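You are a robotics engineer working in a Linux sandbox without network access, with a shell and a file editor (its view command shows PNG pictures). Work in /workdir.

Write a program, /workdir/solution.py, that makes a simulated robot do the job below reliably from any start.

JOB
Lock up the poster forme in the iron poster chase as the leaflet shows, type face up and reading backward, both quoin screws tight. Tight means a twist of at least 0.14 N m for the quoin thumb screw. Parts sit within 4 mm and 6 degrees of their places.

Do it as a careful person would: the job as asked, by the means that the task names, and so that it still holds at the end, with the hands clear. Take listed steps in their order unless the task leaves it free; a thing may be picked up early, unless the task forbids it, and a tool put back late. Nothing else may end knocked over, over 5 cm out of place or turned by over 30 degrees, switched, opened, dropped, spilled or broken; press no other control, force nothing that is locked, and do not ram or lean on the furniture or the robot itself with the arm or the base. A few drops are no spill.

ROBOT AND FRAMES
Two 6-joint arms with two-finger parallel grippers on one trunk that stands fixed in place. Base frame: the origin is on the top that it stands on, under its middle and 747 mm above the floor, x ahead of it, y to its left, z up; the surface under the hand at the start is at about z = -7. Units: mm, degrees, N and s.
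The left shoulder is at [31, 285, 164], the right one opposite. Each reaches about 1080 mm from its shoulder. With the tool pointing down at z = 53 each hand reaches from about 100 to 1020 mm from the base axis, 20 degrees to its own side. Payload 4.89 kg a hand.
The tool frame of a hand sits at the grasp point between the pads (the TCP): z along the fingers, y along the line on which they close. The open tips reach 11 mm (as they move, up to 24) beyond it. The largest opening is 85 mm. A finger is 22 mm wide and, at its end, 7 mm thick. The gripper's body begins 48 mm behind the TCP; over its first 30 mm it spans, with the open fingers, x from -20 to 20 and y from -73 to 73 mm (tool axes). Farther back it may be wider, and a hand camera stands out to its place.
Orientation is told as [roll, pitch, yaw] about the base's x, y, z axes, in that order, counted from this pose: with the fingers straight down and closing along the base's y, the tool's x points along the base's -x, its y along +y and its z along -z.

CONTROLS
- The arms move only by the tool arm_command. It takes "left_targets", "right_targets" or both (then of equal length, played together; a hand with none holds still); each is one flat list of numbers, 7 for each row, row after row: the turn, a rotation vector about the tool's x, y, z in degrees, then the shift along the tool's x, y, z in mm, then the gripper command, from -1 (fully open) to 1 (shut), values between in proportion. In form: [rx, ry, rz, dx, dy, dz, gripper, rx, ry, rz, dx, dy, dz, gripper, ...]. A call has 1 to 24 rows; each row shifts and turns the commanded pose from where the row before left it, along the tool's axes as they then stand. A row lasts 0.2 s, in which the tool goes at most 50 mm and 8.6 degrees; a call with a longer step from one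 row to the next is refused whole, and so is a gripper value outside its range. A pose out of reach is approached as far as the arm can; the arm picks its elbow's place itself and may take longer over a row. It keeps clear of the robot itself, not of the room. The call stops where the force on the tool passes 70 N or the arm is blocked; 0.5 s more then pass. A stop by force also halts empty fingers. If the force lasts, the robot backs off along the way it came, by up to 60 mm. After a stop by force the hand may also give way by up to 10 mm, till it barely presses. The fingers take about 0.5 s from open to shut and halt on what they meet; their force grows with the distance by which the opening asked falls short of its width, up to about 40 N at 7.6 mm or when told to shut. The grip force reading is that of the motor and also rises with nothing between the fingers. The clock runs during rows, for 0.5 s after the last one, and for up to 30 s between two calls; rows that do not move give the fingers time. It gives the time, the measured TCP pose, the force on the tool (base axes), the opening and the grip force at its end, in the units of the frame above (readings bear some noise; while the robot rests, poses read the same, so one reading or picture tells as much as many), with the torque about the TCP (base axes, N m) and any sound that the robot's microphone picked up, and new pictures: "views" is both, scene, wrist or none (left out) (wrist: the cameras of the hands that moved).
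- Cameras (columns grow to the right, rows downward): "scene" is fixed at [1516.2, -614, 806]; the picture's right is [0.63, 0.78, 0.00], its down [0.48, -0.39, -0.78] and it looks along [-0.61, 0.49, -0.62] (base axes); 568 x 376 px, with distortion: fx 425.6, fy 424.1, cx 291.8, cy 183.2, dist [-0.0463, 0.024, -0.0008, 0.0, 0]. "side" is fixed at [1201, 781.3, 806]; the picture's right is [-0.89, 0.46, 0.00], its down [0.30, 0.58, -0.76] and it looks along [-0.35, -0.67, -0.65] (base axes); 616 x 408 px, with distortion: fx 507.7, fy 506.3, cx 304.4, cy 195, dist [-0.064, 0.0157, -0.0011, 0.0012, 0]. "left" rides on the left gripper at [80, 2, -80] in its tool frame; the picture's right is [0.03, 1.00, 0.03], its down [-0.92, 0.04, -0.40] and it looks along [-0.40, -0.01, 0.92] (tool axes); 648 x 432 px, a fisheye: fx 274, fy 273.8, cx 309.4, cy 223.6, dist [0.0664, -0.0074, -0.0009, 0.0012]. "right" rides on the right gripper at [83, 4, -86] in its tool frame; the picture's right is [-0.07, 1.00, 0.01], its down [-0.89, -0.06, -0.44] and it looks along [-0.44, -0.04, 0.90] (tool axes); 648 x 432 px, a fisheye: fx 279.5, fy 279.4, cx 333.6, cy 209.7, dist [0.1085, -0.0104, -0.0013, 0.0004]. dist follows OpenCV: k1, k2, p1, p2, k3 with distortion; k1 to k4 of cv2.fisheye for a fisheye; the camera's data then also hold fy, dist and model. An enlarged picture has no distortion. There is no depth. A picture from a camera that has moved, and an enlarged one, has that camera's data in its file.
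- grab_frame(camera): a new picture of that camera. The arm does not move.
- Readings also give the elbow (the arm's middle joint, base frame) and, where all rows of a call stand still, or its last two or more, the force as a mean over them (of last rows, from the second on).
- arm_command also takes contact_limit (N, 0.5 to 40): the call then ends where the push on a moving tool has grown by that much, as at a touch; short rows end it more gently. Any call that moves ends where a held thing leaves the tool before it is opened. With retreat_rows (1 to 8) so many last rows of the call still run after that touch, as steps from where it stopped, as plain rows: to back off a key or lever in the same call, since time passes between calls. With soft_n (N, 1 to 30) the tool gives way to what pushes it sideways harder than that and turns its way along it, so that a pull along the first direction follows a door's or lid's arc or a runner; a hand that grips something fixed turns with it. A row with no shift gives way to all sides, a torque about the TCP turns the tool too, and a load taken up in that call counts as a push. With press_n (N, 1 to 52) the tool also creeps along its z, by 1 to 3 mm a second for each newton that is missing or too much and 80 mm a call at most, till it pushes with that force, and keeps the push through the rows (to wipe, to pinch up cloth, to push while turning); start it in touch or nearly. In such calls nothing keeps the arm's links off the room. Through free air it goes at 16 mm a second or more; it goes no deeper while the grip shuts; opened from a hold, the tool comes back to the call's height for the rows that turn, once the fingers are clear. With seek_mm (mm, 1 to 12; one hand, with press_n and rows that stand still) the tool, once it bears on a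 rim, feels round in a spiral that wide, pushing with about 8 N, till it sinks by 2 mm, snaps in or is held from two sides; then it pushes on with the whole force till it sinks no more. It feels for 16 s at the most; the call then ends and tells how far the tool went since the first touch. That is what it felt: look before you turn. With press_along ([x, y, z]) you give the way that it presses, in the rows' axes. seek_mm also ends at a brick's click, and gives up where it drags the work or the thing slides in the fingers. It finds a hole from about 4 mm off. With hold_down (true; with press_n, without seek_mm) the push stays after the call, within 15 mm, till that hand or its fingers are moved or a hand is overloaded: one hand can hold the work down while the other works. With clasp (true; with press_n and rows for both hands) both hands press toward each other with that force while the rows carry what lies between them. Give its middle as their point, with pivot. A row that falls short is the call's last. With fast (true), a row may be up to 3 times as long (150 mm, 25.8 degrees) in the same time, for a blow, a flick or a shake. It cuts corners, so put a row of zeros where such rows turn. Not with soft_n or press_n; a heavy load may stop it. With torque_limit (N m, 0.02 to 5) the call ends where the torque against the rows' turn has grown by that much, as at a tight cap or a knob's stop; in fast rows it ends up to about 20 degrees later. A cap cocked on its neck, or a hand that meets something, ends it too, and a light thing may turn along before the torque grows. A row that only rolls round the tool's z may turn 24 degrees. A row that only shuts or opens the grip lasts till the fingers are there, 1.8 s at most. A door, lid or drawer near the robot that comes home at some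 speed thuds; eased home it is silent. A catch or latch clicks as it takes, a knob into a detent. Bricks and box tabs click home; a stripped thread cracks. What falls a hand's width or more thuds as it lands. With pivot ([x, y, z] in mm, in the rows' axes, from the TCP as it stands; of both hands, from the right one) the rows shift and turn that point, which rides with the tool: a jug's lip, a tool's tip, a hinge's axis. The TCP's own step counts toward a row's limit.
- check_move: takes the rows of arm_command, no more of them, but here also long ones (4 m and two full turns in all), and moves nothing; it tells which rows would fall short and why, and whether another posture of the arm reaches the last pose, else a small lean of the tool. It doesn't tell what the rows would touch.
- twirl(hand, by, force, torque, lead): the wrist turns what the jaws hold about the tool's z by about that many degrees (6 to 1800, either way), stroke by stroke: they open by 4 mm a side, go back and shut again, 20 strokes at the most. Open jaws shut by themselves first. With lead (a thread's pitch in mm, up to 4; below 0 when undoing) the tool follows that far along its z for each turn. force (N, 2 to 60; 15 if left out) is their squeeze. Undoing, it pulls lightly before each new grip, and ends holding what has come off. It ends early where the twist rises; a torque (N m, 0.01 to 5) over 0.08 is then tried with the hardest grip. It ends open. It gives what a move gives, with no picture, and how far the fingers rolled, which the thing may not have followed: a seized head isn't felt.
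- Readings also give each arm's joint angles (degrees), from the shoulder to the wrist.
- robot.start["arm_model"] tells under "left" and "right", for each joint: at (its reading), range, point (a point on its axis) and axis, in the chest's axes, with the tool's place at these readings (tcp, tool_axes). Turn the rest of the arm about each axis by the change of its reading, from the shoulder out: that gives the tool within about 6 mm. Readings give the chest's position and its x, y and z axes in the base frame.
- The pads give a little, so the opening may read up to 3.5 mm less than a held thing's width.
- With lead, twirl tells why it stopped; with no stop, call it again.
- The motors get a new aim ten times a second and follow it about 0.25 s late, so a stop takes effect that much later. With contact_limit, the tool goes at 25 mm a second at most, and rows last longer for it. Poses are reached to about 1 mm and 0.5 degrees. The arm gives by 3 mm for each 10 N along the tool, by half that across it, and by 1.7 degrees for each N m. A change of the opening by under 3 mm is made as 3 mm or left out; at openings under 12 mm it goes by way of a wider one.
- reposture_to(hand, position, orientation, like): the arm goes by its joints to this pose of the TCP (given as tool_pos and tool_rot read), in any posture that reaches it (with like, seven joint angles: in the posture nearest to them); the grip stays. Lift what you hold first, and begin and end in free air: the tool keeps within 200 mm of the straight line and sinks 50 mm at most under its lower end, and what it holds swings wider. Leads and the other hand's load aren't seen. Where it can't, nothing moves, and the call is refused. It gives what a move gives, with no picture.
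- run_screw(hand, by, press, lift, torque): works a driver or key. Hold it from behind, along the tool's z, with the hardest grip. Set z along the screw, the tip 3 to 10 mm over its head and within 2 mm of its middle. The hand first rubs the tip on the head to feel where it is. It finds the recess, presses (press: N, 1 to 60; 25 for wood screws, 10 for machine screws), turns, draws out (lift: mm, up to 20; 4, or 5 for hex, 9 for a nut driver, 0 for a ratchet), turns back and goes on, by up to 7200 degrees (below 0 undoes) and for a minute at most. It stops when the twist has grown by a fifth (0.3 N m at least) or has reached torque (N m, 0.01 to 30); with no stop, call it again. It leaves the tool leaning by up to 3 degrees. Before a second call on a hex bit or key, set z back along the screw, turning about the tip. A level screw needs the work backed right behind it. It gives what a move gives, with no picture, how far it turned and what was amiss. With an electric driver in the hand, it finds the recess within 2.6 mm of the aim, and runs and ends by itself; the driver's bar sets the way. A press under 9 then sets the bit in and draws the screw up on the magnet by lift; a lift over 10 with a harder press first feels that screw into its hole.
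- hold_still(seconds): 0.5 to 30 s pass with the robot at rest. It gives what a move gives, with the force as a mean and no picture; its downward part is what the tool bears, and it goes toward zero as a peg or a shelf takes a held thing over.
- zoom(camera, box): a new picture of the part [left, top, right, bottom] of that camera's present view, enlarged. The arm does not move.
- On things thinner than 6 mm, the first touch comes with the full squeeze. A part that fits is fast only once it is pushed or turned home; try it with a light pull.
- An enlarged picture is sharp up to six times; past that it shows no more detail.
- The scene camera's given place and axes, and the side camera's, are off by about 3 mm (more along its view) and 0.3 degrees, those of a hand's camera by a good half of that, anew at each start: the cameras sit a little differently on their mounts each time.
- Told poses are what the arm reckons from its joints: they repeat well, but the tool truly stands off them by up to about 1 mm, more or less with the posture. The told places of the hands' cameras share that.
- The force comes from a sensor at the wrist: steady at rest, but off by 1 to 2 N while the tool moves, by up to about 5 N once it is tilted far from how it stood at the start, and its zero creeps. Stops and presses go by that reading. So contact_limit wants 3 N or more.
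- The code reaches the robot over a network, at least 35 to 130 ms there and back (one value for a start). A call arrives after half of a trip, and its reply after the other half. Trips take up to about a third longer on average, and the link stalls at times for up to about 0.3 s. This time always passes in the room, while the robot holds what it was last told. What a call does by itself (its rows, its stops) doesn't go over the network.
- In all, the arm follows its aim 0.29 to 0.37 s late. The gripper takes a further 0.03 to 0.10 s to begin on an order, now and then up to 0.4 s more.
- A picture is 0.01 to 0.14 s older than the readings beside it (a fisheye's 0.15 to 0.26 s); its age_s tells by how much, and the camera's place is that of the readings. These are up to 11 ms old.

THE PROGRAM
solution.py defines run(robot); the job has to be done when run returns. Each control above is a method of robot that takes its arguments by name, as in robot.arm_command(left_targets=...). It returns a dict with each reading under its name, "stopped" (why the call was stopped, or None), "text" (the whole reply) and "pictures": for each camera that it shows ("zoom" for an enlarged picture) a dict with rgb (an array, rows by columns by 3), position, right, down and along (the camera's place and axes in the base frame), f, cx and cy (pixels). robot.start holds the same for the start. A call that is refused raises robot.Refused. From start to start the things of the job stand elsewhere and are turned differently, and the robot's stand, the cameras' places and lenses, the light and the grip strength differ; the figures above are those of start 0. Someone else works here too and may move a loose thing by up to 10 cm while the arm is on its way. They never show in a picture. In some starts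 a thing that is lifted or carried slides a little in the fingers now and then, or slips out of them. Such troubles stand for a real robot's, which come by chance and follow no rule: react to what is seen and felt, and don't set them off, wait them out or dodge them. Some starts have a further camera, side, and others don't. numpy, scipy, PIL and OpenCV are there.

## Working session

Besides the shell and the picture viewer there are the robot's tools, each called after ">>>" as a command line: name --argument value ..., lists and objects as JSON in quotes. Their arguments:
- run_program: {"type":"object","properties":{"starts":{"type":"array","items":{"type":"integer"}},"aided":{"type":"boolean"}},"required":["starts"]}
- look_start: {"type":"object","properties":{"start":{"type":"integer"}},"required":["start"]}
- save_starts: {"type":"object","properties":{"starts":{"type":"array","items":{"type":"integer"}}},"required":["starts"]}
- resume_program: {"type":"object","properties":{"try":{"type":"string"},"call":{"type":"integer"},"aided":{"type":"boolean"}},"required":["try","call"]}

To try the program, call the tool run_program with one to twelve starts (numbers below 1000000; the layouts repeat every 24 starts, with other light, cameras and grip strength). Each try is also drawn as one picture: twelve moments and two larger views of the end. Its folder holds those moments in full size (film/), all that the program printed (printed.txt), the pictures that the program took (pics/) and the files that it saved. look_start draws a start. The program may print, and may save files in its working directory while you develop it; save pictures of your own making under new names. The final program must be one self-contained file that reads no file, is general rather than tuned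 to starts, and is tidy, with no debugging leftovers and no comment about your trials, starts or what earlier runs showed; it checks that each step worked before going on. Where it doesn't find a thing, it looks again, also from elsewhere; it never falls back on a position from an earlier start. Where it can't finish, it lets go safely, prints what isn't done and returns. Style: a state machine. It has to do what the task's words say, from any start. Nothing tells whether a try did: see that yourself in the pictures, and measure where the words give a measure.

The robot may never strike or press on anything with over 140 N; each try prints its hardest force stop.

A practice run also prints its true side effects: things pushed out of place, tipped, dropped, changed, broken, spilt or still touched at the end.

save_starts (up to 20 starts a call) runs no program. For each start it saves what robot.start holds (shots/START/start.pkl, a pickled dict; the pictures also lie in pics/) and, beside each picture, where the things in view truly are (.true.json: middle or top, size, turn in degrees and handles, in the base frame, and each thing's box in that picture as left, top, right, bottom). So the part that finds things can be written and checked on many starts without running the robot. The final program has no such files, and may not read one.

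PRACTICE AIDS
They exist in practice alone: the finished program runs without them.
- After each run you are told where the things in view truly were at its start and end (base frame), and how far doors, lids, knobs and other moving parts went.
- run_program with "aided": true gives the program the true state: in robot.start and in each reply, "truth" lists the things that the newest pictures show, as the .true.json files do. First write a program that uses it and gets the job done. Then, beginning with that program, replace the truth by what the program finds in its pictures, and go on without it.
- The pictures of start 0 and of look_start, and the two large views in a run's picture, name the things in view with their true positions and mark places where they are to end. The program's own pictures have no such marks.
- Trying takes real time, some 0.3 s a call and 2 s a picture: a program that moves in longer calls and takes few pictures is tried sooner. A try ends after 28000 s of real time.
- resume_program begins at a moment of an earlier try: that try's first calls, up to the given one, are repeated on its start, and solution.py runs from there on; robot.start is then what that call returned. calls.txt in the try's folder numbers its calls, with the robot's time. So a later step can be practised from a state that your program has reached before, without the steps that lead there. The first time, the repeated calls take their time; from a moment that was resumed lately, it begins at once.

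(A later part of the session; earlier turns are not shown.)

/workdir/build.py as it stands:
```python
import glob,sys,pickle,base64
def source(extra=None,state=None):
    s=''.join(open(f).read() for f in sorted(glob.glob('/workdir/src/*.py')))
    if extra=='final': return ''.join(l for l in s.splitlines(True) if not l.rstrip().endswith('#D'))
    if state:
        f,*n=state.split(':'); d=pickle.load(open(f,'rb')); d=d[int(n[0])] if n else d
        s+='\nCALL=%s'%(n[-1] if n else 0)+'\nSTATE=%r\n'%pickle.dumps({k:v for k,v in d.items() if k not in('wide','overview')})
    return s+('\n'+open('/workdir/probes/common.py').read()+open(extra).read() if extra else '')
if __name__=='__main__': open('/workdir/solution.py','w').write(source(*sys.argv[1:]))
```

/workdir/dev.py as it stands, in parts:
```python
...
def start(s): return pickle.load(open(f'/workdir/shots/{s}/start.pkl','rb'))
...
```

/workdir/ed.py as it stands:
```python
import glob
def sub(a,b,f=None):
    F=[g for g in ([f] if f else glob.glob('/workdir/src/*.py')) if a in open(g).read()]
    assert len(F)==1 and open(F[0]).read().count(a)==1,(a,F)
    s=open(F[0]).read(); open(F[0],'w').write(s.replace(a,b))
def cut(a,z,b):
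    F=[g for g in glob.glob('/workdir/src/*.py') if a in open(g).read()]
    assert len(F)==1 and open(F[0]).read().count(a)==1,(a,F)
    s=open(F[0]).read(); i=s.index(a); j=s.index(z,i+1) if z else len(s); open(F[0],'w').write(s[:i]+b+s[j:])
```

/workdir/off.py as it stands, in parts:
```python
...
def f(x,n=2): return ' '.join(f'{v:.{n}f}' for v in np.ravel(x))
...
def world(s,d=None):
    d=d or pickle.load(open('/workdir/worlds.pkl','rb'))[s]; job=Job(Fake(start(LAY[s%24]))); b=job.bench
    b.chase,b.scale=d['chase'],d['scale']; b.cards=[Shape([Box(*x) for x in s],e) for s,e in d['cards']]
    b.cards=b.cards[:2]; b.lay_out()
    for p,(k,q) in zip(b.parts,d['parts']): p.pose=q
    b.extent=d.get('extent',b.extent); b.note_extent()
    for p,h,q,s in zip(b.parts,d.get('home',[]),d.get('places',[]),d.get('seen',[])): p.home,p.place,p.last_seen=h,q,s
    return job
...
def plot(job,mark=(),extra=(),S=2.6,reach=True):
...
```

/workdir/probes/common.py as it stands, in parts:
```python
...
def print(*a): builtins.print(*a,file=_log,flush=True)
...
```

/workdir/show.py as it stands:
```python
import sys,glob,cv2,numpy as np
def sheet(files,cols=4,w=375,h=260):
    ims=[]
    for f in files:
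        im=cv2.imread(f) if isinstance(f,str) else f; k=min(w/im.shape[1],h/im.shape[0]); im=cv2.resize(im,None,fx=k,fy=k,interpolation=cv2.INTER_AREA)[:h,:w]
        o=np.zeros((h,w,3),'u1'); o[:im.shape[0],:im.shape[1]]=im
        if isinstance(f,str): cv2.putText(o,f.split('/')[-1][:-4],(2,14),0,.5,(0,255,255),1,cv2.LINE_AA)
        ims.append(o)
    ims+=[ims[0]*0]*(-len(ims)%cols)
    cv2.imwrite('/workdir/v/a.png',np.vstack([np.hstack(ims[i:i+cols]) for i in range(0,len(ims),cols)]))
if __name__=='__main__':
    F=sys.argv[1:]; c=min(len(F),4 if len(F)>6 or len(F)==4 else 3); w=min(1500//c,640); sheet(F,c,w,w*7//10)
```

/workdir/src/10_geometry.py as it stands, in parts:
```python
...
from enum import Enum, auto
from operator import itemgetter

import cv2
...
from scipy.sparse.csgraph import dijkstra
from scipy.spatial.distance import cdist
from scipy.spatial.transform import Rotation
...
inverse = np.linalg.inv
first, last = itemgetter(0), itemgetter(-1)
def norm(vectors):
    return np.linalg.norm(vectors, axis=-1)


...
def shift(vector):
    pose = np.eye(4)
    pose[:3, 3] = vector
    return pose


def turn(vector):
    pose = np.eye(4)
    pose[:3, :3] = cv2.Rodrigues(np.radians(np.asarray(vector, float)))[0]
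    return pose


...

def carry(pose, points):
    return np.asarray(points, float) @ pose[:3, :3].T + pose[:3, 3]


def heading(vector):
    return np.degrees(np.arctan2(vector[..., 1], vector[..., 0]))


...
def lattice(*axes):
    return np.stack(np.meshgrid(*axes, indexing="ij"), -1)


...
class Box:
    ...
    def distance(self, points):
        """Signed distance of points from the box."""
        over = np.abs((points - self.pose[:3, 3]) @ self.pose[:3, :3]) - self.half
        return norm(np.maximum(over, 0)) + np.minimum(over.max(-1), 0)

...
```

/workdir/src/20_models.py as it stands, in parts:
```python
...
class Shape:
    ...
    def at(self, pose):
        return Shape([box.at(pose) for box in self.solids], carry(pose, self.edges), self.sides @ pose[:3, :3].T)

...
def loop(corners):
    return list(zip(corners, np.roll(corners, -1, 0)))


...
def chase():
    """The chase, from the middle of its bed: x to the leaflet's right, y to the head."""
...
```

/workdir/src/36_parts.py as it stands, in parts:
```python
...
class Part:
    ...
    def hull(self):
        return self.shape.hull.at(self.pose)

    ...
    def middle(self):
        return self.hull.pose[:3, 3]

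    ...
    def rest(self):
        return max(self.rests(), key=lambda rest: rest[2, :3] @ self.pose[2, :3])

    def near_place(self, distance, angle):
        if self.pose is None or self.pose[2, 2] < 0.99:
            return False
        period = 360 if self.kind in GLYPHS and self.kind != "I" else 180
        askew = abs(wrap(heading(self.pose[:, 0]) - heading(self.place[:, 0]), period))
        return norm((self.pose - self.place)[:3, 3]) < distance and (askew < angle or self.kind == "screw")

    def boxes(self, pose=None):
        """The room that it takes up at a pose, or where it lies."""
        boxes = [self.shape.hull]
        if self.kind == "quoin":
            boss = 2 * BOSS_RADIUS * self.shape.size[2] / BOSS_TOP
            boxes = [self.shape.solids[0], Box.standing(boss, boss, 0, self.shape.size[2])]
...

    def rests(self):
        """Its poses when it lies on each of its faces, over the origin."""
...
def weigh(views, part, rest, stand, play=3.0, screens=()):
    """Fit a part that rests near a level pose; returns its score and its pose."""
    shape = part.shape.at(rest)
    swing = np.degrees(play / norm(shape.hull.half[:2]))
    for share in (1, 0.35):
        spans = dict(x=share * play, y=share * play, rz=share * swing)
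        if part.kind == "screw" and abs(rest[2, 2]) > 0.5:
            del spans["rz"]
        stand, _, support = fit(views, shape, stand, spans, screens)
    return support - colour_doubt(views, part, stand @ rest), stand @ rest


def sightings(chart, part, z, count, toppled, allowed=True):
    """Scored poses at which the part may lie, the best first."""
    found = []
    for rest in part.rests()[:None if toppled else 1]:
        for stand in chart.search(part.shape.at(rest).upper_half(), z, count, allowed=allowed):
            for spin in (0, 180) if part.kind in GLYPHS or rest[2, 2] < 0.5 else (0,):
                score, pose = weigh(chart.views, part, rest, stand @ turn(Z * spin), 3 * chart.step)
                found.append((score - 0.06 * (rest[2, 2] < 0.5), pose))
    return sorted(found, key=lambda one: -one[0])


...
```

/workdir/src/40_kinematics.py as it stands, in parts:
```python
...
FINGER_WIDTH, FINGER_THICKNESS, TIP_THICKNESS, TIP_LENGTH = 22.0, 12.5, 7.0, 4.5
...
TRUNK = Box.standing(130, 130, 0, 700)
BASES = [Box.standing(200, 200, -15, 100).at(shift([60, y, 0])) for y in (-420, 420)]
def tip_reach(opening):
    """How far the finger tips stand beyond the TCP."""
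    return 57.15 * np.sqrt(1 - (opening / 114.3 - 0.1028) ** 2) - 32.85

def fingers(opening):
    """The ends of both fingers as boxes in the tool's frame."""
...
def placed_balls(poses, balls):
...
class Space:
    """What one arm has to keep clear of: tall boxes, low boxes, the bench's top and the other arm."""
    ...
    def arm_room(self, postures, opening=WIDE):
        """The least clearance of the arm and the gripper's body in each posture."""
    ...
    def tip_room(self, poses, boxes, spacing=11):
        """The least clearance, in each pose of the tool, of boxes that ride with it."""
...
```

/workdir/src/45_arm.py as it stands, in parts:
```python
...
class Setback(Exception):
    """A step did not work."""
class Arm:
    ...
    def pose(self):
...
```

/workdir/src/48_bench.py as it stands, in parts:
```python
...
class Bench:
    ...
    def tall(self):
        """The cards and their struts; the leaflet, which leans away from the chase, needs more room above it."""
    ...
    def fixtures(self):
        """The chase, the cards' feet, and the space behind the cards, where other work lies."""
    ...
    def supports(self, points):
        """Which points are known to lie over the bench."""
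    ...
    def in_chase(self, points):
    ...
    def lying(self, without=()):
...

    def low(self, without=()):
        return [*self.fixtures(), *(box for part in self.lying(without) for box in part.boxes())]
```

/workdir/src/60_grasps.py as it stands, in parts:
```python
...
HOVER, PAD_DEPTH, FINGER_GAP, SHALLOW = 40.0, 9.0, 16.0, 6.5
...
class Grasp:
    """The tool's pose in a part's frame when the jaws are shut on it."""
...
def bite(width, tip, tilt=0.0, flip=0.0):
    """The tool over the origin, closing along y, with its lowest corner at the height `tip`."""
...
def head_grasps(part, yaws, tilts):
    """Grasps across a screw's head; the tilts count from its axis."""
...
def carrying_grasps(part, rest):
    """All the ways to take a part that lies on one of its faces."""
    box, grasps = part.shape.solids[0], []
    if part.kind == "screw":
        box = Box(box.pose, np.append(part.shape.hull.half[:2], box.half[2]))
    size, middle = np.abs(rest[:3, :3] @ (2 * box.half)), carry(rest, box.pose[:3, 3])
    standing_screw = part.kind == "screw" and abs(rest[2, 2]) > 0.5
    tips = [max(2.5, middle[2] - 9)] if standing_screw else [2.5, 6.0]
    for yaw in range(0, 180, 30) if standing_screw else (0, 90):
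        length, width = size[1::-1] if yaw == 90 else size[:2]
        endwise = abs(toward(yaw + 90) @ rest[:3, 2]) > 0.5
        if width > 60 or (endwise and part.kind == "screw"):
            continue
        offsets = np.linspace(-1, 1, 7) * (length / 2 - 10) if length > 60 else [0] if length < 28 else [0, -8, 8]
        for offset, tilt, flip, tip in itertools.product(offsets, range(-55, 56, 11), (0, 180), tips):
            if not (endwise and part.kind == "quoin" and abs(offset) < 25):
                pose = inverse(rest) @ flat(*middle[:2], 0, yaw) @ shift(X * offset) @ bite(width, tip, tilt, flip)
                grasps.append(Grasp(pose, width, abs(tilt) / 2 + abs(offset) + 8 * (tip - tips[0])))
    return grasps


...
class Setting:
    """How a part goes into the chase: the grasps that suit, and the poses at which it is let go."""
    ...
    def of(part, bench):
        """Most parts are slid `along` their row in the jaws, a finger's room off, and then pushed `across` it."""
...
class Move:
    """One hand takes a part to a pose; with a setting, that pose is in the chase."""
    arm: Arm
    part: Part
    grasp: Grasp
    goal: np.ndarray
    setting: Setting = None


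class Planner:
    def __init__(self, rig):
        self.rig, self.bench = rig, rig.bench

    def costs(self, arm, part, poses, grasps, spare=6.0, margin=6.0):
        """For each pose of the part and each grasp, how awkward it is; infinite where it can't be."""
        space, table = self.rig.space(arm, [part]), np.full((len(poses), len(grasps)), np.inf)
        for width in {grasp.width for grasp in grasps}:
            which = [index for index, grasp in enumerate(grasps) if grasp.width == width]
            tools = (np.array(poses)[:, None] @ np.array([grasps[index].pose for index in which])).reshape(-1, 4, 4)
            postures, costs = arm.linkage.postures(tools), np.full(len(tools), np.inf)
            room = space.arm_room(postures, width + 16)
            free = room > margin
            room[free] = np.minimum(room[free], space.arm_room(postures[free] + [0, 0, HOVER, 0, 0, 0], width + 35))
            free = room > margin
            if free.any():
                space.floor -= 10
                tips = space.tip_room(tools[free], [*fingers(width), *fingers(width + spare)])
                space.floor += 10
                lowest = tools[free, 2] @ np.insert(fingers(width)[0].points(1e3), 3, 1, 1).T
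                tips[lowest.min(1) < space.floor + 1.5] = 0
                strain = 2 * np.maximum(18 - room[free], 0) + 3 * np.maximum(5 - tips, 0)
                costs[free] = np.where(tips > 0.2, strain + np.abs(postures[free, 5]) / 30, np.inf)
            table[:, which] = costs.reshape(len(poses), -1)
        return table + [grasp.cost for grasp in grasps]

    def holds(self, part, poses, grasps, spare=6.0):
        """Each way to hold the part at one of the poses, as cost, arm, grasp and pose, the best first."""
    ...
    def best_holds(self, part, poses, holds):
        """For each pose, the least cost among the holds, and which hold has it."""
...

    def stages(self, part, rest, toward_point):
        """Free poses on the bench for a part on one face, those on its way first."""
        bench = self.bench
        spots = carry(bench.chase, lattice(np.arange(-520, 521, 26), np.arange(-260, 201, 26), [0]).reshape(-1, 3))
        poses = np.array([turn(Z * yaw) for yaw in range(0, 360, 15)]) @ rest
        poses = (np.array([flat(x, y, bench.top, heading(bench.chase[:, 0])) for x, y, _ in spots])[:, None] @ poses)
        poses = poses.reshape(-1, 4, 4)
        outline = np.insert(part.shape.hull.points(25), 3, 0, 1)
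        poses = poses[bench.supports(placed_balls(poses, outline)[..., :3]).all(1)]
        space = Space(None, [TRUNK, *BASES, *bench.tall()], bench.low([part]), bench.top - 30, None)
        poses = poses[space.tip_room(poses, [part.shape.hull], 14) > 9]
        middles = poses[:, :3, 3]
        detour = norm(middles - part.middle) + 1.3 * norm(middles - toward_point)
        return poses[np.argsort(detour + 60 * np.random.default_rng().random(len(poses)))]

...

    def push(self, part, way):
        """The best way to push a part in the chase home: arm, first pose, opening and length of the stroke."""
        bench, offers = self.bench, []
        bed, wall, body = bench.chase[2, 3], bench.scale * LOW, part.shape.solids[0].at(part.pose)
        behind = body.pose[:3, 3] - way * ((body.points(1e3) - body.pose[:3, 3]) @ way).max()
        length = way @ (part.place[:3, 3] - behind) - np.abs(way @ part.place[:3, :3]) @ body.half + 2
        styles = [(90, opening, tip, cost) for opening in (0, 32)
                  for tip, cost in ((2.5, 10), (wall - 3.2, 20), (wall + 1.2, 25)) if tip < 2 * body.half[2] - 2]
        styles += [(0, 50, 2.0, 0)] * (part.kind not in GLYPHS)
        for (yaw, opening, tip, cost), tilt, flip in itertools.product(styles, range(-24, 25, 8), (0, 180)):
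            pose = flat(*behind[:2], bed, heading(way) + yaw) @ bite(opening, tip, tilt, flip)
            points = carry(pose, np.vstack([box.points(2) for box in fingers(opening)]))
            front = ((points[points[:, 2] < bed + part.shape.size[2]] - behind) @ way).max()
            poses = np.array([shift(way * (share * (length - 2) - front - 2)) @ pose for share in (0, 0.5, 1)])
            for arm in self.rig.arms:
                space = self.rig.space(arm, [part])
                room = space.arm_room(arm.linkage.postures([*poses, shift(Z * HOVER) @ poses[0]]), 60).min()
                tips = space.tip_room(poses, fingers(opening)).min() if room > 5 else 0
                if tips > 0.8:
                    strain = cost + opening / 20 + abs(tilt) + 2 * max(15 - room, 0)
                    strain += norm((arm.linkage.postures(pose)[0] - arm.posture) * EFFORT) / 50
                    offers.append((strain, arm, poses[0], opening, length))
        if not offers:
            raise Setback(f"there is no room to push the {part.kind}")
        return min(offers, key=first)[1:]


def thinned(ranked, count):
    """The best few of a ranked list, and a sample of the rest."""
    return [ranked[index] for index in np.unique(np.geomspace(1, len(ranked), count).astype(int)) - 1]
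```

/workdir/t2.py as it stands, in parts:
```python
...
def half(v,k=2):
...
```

View /workdir/v/a.png

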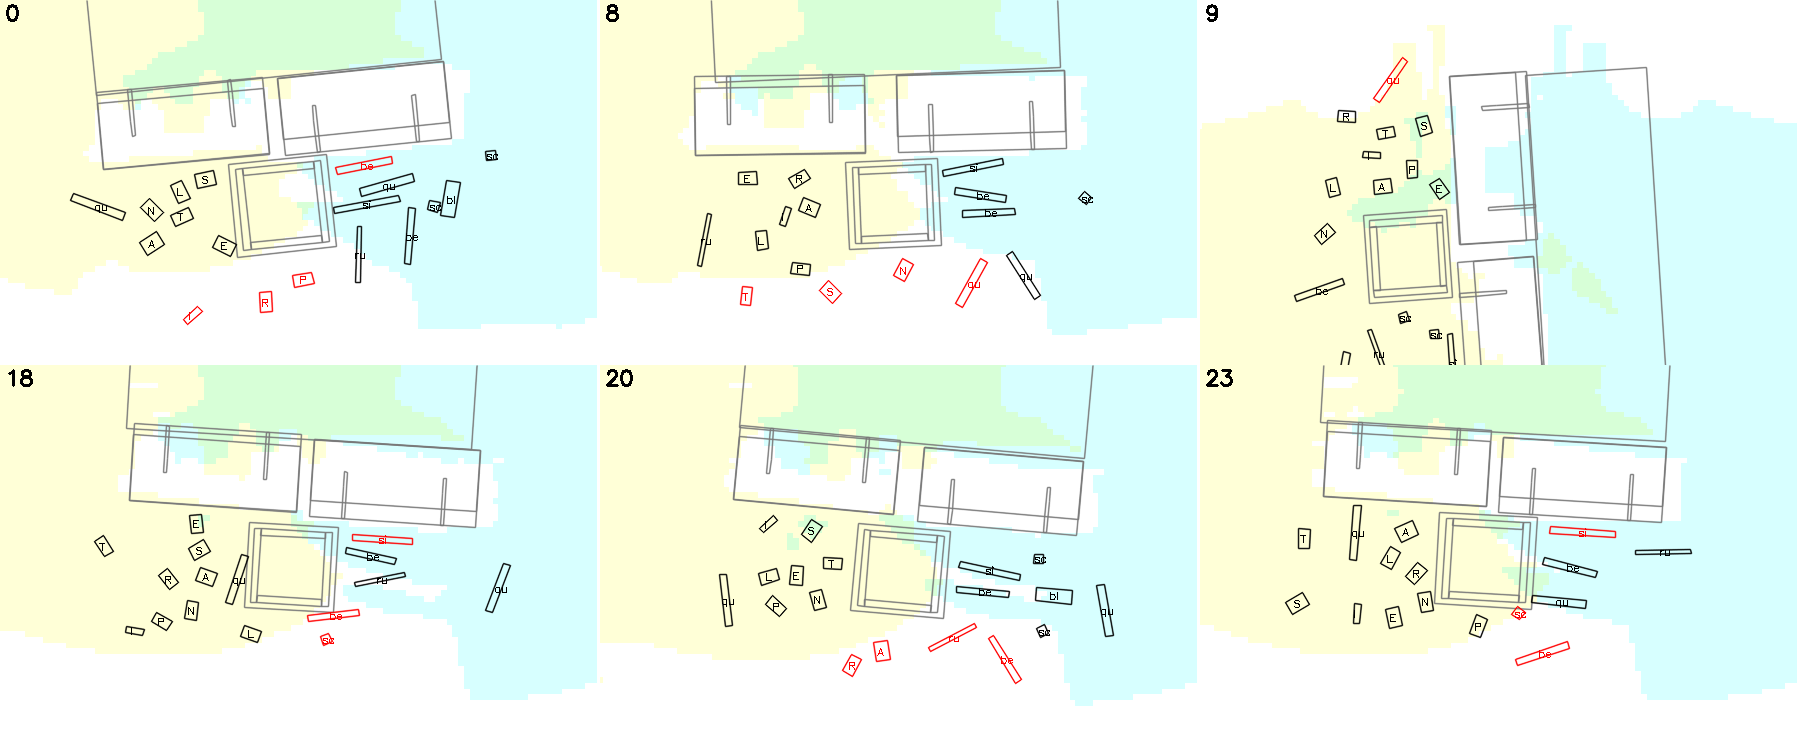

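```bash
cd /workdir && cat > src/65_raking.py <<'E'


# ----------------------------------------------------------------------------
# Bringing in parts that no hand can take: with the finger tips, or with a stick
# ----------------------------------------------------------------------------
RAKES = {"side stick": 0, "beech stick": 0, "rule": 40, "quoin": 50}
FINGER_BLADE = Box(shift(Z * (tip_reach(0) - 19)) @ turn(Y * -90), np.array([19, FINGER_THICKNESS, FINGER_WIDTH / 2]))
RUN_UP, STRIDE, STRIDES = 8.0, 16.0, 9


@dataclass
class Stroke:
    """The tool goes `way` from `start`, which should bring the part to `end`, nearer by `gain`."""
    arm: Arm
    part: Part
    start: np.ndarray
    way: np.ndarray
    end: np.ndarray
    gain: float


def rake_grasps(rake):
    """Pairs of like grasps, at one end of a long part and at the other."""
    length, width, _ = 2 * rake.shape.solids[0].half
    inset = 13 + RAKES[rake.kind] / 3
    return [[Grasp(turn(Z * end) @ shift(X * (inset - length / 2)) @ bite(width, 2.5, -tilt, flip), width, tilt / 4)
             for end in (0, 180)] for tilt in (0, 18, 36, 52) for flip in (0, 180)]


def blade_of(rake, hold):
    """A held rake as a box in the tool's frame, with its x toward the free end."""
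    box = rake.shape.solids[0].at(hold)
    return Box(box.pose @ turn(Z * 180 * (box.pose[:3, 0] @ box.pose[:3, 3] < 0)), box.half)


def shove(outlines, fronts, spans):
    """Push outlines (complex points round their middles) along the real axis, each with a straight blade.

    A blade starts at its front and covers its span. Returns each outline's shift and turn after each stride.
    """
    rows, inertia = np.arange(len(outlines)), 0.6 * np.mean(np.abs(outlines[0]) ** 2)
    moved, turned, track = np.zeros(len(rows), complex), np.zeros(len(rows)), []
    for step in range(6 * STRIDES + 1):
        for _ in range(2):
            levers = outlines * np.exp(1j * turned)[:, None]
            points = levers + moved[:, None]
            depths = (fronts + step * STRIDE / 6)[:, None] - points.real
            depths *= (points.imag > spans[:, :1]) & (points.imag < spans[:, 1:]) & (depths > 0) & (depths < 12)
            lever = levers[rows, depths.argmax(1)].imag
            slide = depths.max(1) / (1 + lever ** 2 / inertia)
            moved, turned = moved + slide, turned - slide * lever / inertia
        track.append(np.column_stack([moved.real, np.degrees(turned)]))
    return np.stack(track[::6], 1)


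class Raking:
    def __init__(self, planner):
        self.planner, self.rig, self.bench = planner, planner.rig, planner.bench

    @cached_property
    def easy_spots(self):
        """Where on the open bench a hand can come straight down."""
        spots = carry(self.bench.chase, lattice(np.arange(-600, 601, 15), np.arange(-330, 241, 15), [0]).reshape(-1, 3))
        spots[:, 2] = self.bench.top
        spots = spots[np.min([box.distance(spots) for box in self.bench.fixtures()], 0) > 40]
        easy = np.zeros(len(spots), bool)
        for arm in self.rig.arms:
            space = self.rig.space(arm, self.bench.parts)
            postures = arm.linkage.postures(flats(*spots.T, 0) @ bite(30, 2.5)) * [1, 1, 1, 1, 1, 0]
            easy |= np.median([space.arm_room(postures + [0, 0, 0, 0, 0, roll]) for roll in (-90, 0, 90)], 0) > 14
        return cKDTree(spots[easy, :2])

    def remoteness(self, part, poses):
        ends = np.outer([0, -1, 1], X) * max(part.shape.size[0] / 2 - 25, 0)
        points = placed_balls(poses.reshape(-1, 4, 4), np.insert(ends, 3, 0, 1))[..., :2]
        distances = self.easy_spots.query(points)[0]
        return (0.5 * distances[:, 0] + 0.5 * distances.min(1)).reshape(poses.shape[:-2])

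    def candidates(self, part, blade):
        """Strokes of a blade from all sides: the way of each, its first tool pose, and what `shove` needs."""
        yaws, offsets = lattice(np.arange(0, 360, 15), [-55, -35, -18, 0, 18, 35, 55]).reshape(-1, 2).T
        corners = cv2.convexHull(np.float32(part.hull.points(1e3) - part.middle)[:, :2].copy())[:, 0] @ [1, 1j]
        outline = np.hstack([np.linspace(one, other, int(abs(other - one) / 7) + 1, endpoint=False)
                             for one, other in loop(corners)])
        outlines, found = outline * np.exp(-1j * np.radians(yaws))[:, None], []
        for pitch, side in itertools.product((0, 60, 75, 90, 105, 120), (0, 90, 180, 270)):
            tool = turn(Z * side) @ turn(Y * pitch) @ shift(X * -blade.half[0]) @ inverse(blade.pose)
            tool = shift(Z * (4.5 - blade.at(tool).points(1e3)[:, 2].min())) @ tool
            points = blade.at(tool).points(5)
            points = points[points[:, 2] < part.shape.size[2]]
            spans = offsets[:, None] + [points[:, 1].min(), points[:, 1].max()]
            ahead = (outlines.imag > spans[:, :1] - RUN_UP) & (outlines.imag < spans[:, 1:] + RUN_UP)
            fronts = np.where(ahead, outlines.real, 200).min(1) - RUN_UP
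            frames = flats(*part.middle[:2], self.bench.top, yaws)
            starts = frames @ flats(fronts - points[:, 0].max(), offsets, 0, 0) @ tool
            found.append([values[ahead.any(1)] for values in (frames[:, :3, 0], starts, outlines, fronts, spans)])
        return [np.concatenate(values) for values in zip(*found)]

    def stroke(self, arm, part, rake=None, hold=None):
        """The stroke that brings a part nearest, with a rake held so or with the shut fingers; None if none helps."""
        blade = blade_of(rake, hold) if rake else FINGER_BLADE
        opening, space = 2 * blade.half[1] * bool(rake), self.rig.space(arm, [part, rake])
        found = self.candidates(part, blade)
        free = space.arm_room(arm.linkage.postures(found[1]), opening) > 8
        if not free.any():
            return None
        ways, starts, *blades = (values[free] for values in found)
        slid, turned = np.moveaxis(shove(*blades), -1, 0)
        middles = part.middle + slid[..., None] * ways[:, None]
        ends = flats(*np.moveaxis(middles, -1, 0), turned) @ shift(-part.middle) @ part.pose
        lengths = STRIDE * np.arange(STRIDES + 1)
        gains = self.remoteness(part, part.pose) - self.remoteness(part, ends) - 0.06 * lengths
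        gains *= np.where(np.diff(blades[2]) > 50, 1, 0.75) * self.bench.supports(middles)
        beside = Space(None, [*BASES, *space.tall], space.low, space.floor - 30, None)
        best = None
        for index in np.argsort(-gains.max(1))[:120]:
            if gains[index].max() < (best.gain + 3 if best else 6):
                break
            tools = np.array([shift(Z * HOVER), *(shift(ways[index] * length) for length in lengths)]) @ starts[index]
            free = space.arm_room(arm.linkage.postures(tools), opening) > 8
            free &= space.tip_room(tools, [*fingers(opening), *(rake.boxes(hold) if rake else [])]) > 3
            room = beside.tip_room(ends[index], [part.shape.hull])
            free = np.cumprod(free[1:] & (room > min(room[0] - 0.5, 5))) * free[0]
            worth = free * (gains[index] - 1.5 * np.maximum(min(room[0], 18) - room, 0))
            step = worth.argmax()
            if worth[step] > (best.gain if best else 6):
                best = Stroke(arm, part, starts[index], ways[index] * lengths[step], ends[index, step], worth[step])
        return best

    def nudge(self, part):
        """A stroke of the shut fingers after which the part should be in reach, or None."""
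        strokes = filter(None, (self.stroke(arm, part) for arm in self.rig.arms))
        return next((stroke for stroke in strokes if self.planner.in_reach(part, stroke.end)), None)

    def next_move(self, part):
        """The move that takes a rake for a part, or lays one ready; None if no rake will do."""
        moves = []
        for rake in sorted((one for one in self.bench.loose([part]) if one.kind in RAKES), key=lambda one: RAKES[one.kind]):
            if not self.planner.in_reach(rake, rake.pose) or any(move.goal is None for move in moves):
                continue
            uses = []
            for arm, pair in itertools.product(self.rig.arms, rake_grasps(rake)):
                stroke = self.stroke(arm, part, rake, inverse(pair[0].pose))
                if stroke:
                    cost = RAKES[rake.kind] - 2 * stroke.gain - 100 * self.planner.in_reach(part, stroke.end)
                    uses += [(cost, arm, grasp, None) for grasp in pair]
            if uses:
                moves += filter(None, [self.planner.move_toward(rake, sorted(uses, key=first))])
        return min(moves, key=lambda move: move.cost, default=None)
E
cat > e.py <<'E'
from ed import *
sub('from operator import itemgetter\n','from functools import cached_property\nfrom operator import itemgetter\n')
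sub('from scipy.spatial.distance','from scipy.spatial import cKDTree\nfrom scipy.spatial.distance')
sub('''def carry(pose, points):''','''def flats(x, y, z, yaw):
    """Many level poses at once."""
    x, y, z, cos, sin, zero = np.broadcast_arrays(x, y, z, np.cos(np.radians(yaw)), np.sin(np.radians(yaw)), 0)
    entries = [cos, -sin, zero, x, sin, cos, zero, y, zero, zero, zero + 1, z, zero, zero, zero, zero + 1]
    return np.stack(entries, -1).reshape(*x.shape, 4, 4)


def carry(pose, points):''')
sub('''    def low(self, without=()):''','''    def loose(self, without=()):
        """The parts of the forme that have not been brought to their places yet."""
        return [part for part in self.lying(without) if part.place is not None and not part.near_place(20, 6)]

    def low(self, without=()):''')
sub('''    """One hand takes a part to a pose; with a setting, that pose is in the chase."""
''','''    """One hand takes a part to a pose: its place, given a setting, or else a stage. With no goal it keeps it."""
''')
sub('''    goal: np.ndarray
    setting: Setting = None''','''    goal: np.ndarray
    cost: float = 0.0
    setting: Setting = None''')
sub('''    def costs(self, arm, part, poses, grasps, spare=6.0, margin=6.0):''','''    def costs(self, arm, part, poses, grasps, spare=6.0, margin=6.0, without=()):''')
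sub('''self.rig.space(arm, [part]), np.full''','''self.rig.space(arm, [part, *without]), np.full''')
sub('''        self.rig, self.bench = rig, rig.bench

    def costs''','''        self.rig, self.bench = rig, rig.bench
        self.reached = {}

    def in_reach(self, part, pose):
        """Whether a hand could take the part at this pose if no other part were in the way."""
        key = part.kind, pose.tobytes()
        if key not in self.reached:
            grasps = carrying_grasps(part, Part(part.kind, part.shape, pose).rest)
            self.reached[key] = any(self.costs(arm, part, [pose], grasps, 8, 8, self.bench.parts).min() < np.inf
                                    for arm in self.rig.arms)
        return self.reached[key]

    def costs''')
cut('''    def stages(self, part, rest''','''    def push(self, part, way):
        """The best way''','''    def stages(self, part, rest):
        """Free poses on the bench or the chase's bed for a part on one face, in batches, those on its way first."""
        bench = self.bench
        spots = carry(bench.chase, lattice(np.arange(-520, 521, 26), np.arange(-260, 201, 26), [0]).reshape(-1, 3))
        spots[:, 2] = np.where(bench.in_chase(spots), bench.chase[2, 3], bench.top)
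        yaws = heading(bench.chase[:, 0]) + np.arange(0, 360, 15)
        poses = flats(*spots.T, yaws[:, None]).reshape(-1, 4, 4) @ rest
        outline = np.insert(part.shape.hull.points(25), 3, 0, 1)
        poses = poses[bench.supports(placed_balls(poses, outline)[..., :3]).all(1)]
        free = np.zeros(len(poses), bool)
        for level in (bench.top, bench.chase[2, 3]):
            on_it = np.abs(poses[:, 2, 3] - rest[2, 3] - level) < 1
            low = [box for box in bench.low([part]) if box.points(1e4)[:, 2].max() > level + 1]
            space = Space(None, [TRUNK, *BASES, *bench.tall()], low, level - 30, None)
            free[on_it] = space.tip_room(poses[on_it], [part.shape.hull], 14) > 9
        poses = poses[free]
        detour = norm(poses[:, :3, 3] - part.middle) + 1.3 * norm(poses[:, :3, 3] - part.place[:3, 3])
        detour += 60 * np.random.default_rng().random(len(poses)) + 100 * bench.in_chase(poses[:, :3, 3])
        return np.array_split(poses[np.argsort(detour)], len(poses) // 200 + 1)

    def stage(self, part, rest, starts, onward, cost):
        """The move that takes a part by one of the first holds to a stage where one of the onward ones suits."""
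        for batch in self.stages(part, rest):
            there, which = self.best_holds(part, batch, starts)
            batch, there, which = (values[there < np.inf] for values in (batch, there, which))
            total = there + (self.best_holds(part, batch, onward)[0] if onward else 0)
            if (total < np.inf).any():
                _, arm, grasp, _ = starts[which[total.argmin()]]
                return Move(arm, part, grasp, batch[total.argmin()], cost + total.min())
        return None

    def move_toward(self, part, ends, setting=None):
        """The first move on a part's way into one of the holds; None if no hand can take it."""
        grasps = [grasp for grasp in dict.fromkeys(end[2] for end in ends) if abs((part.pose @ grasp.pose)[2, 1]) < 0.05]
        starts = {start[1:3]: start[0] for start in self.holds(part, [part.pose], grasps)}
        direct = [Move(arm, part, grasp, goal, cost + starts[arm, grasp], setting)
                  for cost, arm, grasp, goal in ends if (arm, grasp) in starts]
        if direct:
            return min(direct, key=lambda move: move.cost)
        starts = thinned(self.holds(part, [part.pose], carrying_grasps(part, part.rest)), 30)
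        if not starts:
            return None
        upright, *others = part.rests()
        passing = sorted(((grasp.cost, arm, grasp, None) for grasp in carrying_grasps(part, upright)
                          for arm in {end[1] for end in ends}), key=first)
        plans = [(upright, thinned(ends, 12)), (upright, thinned(passing, 30)), *((rest, []) for rest in (upright, *others))]
        moves = (self.stage(part, rest, starts, onward, 300 * count) for count, (rest, onward) in enumerate(plans, 1))
        return next(filter(None, moves), None)

    def next_move(self, part):
        """The move that brings a part nearer to its place, or None if no hand can take it."""
        setting = Setting.of(part, self.bench)
        ends = self.holds(part, setting.poses, setting.grasps, 3.5)
        if not ends:
            raise Setback(f"no hand can get the {part.kind} to its place")
        return self.move_toward(part, ends, setting)

''')
cut('''def thinned(ranked, count):''',None,'''def thinned(holds, count):
    """For each arm, the best few of the ranked holds and a sample of the rest."""
    kept = []
    for arm in dict.fromkeys(hold[1] for hold in holds):
        own = [hold for hold in holds if hold[1] is arm]
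        kept += [own[index] for index in np.unique((np.linspace(0, 1, count) ** 2 * (len(own) - 1)).astype(int))]
    return kept
''')
sub('''    standing_screw = part.kind == "screw" and abs(rest[2, 2]) > 0.5
    tips = [max(2.5, middle[2] - 9)] if standing_screw else [2.5, 6.0]
    for yaw in range(0, 180, 30) if standing_screw else (0, 90):''','''    tips = [2.5, 6.0]
    for yaw in (0, 90):''')
sub('''    box, grasps = part.shape.solids[0], []
    if part.kind == "screw":
        box = Box(box.pose, np.append(part.shape.hull.half[:2], box.half[2]))
''','''    if part.kind == "screw":
        grasps = head_grasps(part, range(0, 180, 15), range(-180, 180, 10))
        return [Grasp(grasp.pose, grasp.width, 100 * (1 + (rest @ grasp.pose)[2, 2])) for grasp in grasps
                if abs((rest @ grasp.pose)[2, 1]) < 0.05 and (rest @ grasp.pose)[2, 2] < -0.5]
    box, grasps = part.shape.solids[0], []
''')
sub('''        if width > 60 or (endwise and part.kind == "screw"):''','''        if width > 60:''')
sub('''        if part.kind == "screw" and abs(rest[2, 2]) > 0.5:''','''        if part.kind == "screw" and abs(rest[2, 2]) > 0.9:''')
sub('''or rest[2, 2] < 0.5 else (0,):''','''or rest[2, 2] < 0.9 else (0,):''')
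sub('''0.06 * (rest[2, 2] < 0.5)''','''0.06 * (rest[2, 2] < 0.9)''')
E
python e.py
cat > t_rake.py <<'E'
from off import *
from show import sheet
from multiprocessing import Pool
cv2.setNumThreads(1)
def one(s):
    job=world(s); b=job.bench; P=job.planner; R=Raking(P); out=[]; t0=time.time(); ex=[]
    far=[p for p in b.loose() if not P.in_reach(p,p.pose)]; held=None
    for p in far:
        txt=''
        for _ in range(10):
            if P.in_reach(p,p.pose): break
            k=R.stroke(held.arm,p,held.part,inverse(held.grasp.pose)) if held else R.nudge(p)
            if k:
                txt+=f' {"" if held else "n"}{k.arm.name[0]}{k.gain:.0f}'; bl=blade_of(held.part,inverse(held.grasp.pose)) if held else FINGER_BLADE
                ex+=[(p.hull,(255,0,255)),(bl.at(k.start),(0,160,0))]; p.pose=k.end
            elif held: held=None; txt+=' drop'
            else:
                m=R.next_move(p)
                if m is None: txt+=' FAIL!'; break
                if m.goal is None: held=m; txt+=f' [{m.part.kind[:4]} {m.grasp.cost*4:.0f}]'
                else: m.part.pose=m.goal; txt+=' stage'
        else: txt+=' LOOP!'
        out.append(p.kind[:5]+':'+txt)
    print(s,f(time.time()-t0,0),' | '.join(out),flush=True)
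    im=plot(job,far,ex,reach=False); cv2.putText(im,str(s),(5,20),0,.7,0,2); cv2.imwrite(f'v/rake{s}.png',im)
with Pool(2) as P: P.map(one,[int(a) for a in sys.argv[1:]] or range(24),1)
E
export OMP_NUM_THREADS=1 OPENBLAS_NUM_THREADS=1; time timeout 570 python t_rake.py
```

```text
1 3 quoin: [beec 36] r65
2 9 quoin: [beec 36] r56 r16 r11 drop [beec 0] l52
3 23 quoin: [beec 52] l11 drop [side 36] r12 drop stage [side 52] r19 r61 LOOP!
0 40 beech: nl21 | I: stage [side 18] r37 r10 drop [quoi 52] r62 | R: drop stage [side 52] r12 r7 r56 r44 | P: r65 r12
4 29 I: nr20 | L: stage [quoi 52] r16 r75 | quoin: drop [beec 0] l77
6 5 R: [beec 52] l65 | rule: l66 | side : drop nl16 | quoin: [beec 52] l57
7 24 beech: nl20 | quoin: stage [beec 36] r22 drop FAIL! | quoin: nl51
5 67 rule: FAIL! | E: [beec 36] l56 | A: drop FAIL! | side : FAIL!
9 1 quoin: nr28
10 1 rule: nr10
8 33 T: [rule 0] r8 drop stage [rule 36] r60 | N: r32 drop [beec 52] l74 | S: drop [rule 52] r16 r61 | side : r24 drop nl56 | quoin: [beec 36] l12
11 17 I: [rule 18] r9 r25 r14 | L: r23 | beech: r8 drop [side 36] l58 l42 | quoin: l42
12 35 T: [beec 36] l74 | rule: l16 l11 drop [beec 52] l15 l26 | E: drop [side 18] r17 drop stage [side 36] r63 | quoin: drop nl7
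13 36 E: [quoi 18] r6 drop stage [quoi 52] r18 | beech: r47 | side : drop [beec 52] l60 l15 l25
15 1 side : nr20
14 16 beech: [beec 52] l23 | E: drop [side 36] r72 | S: r31 | quoin: drop [beec 36] l112
16 17 beech: nl17 | N: [beec 52] l11 | I: drop [side 36] r66
17 8 beech: [rule 36] r91 drop [rule 18] l16 | beech: l13 | side : l52
19 4 beech: nl39 | I: [beec 36] r26 r69
18 14 beech: [beec 52] l28 l86 l12 | side : l59 | screw: l59 drop [beec 36] r51
20 14 beech: [beec 36] l57 l28 | R: drop [side 36] r87 | rule: drop [beec 36] l73 | A: drop [side 36] r46
21 32 I: stage stage [side 52] r81 | P: drop FAIL! | S: [side 36] r9 drop FAIL! | beech: [beec 52] l15 l8 drop FAIL!
23 7 beech: [beec 36] l37 l29 l35 | P: l8 | side : drop nl47 | screw: [beec 52] l61
22 48 P: [beec 36] r34 | E: r54 | beech: drop stage nl49
real	4m11.245s
user	7m50.240s
sys	0m7.797s
```

```bash
cd /workdir && python -c "
from show import *
sheet([cv2.imread(f'v/rake{s}.png')[90:,60:560] for s in (3,5,7,21,0,12)],2,750,412)"
```

```text
(no output)
```

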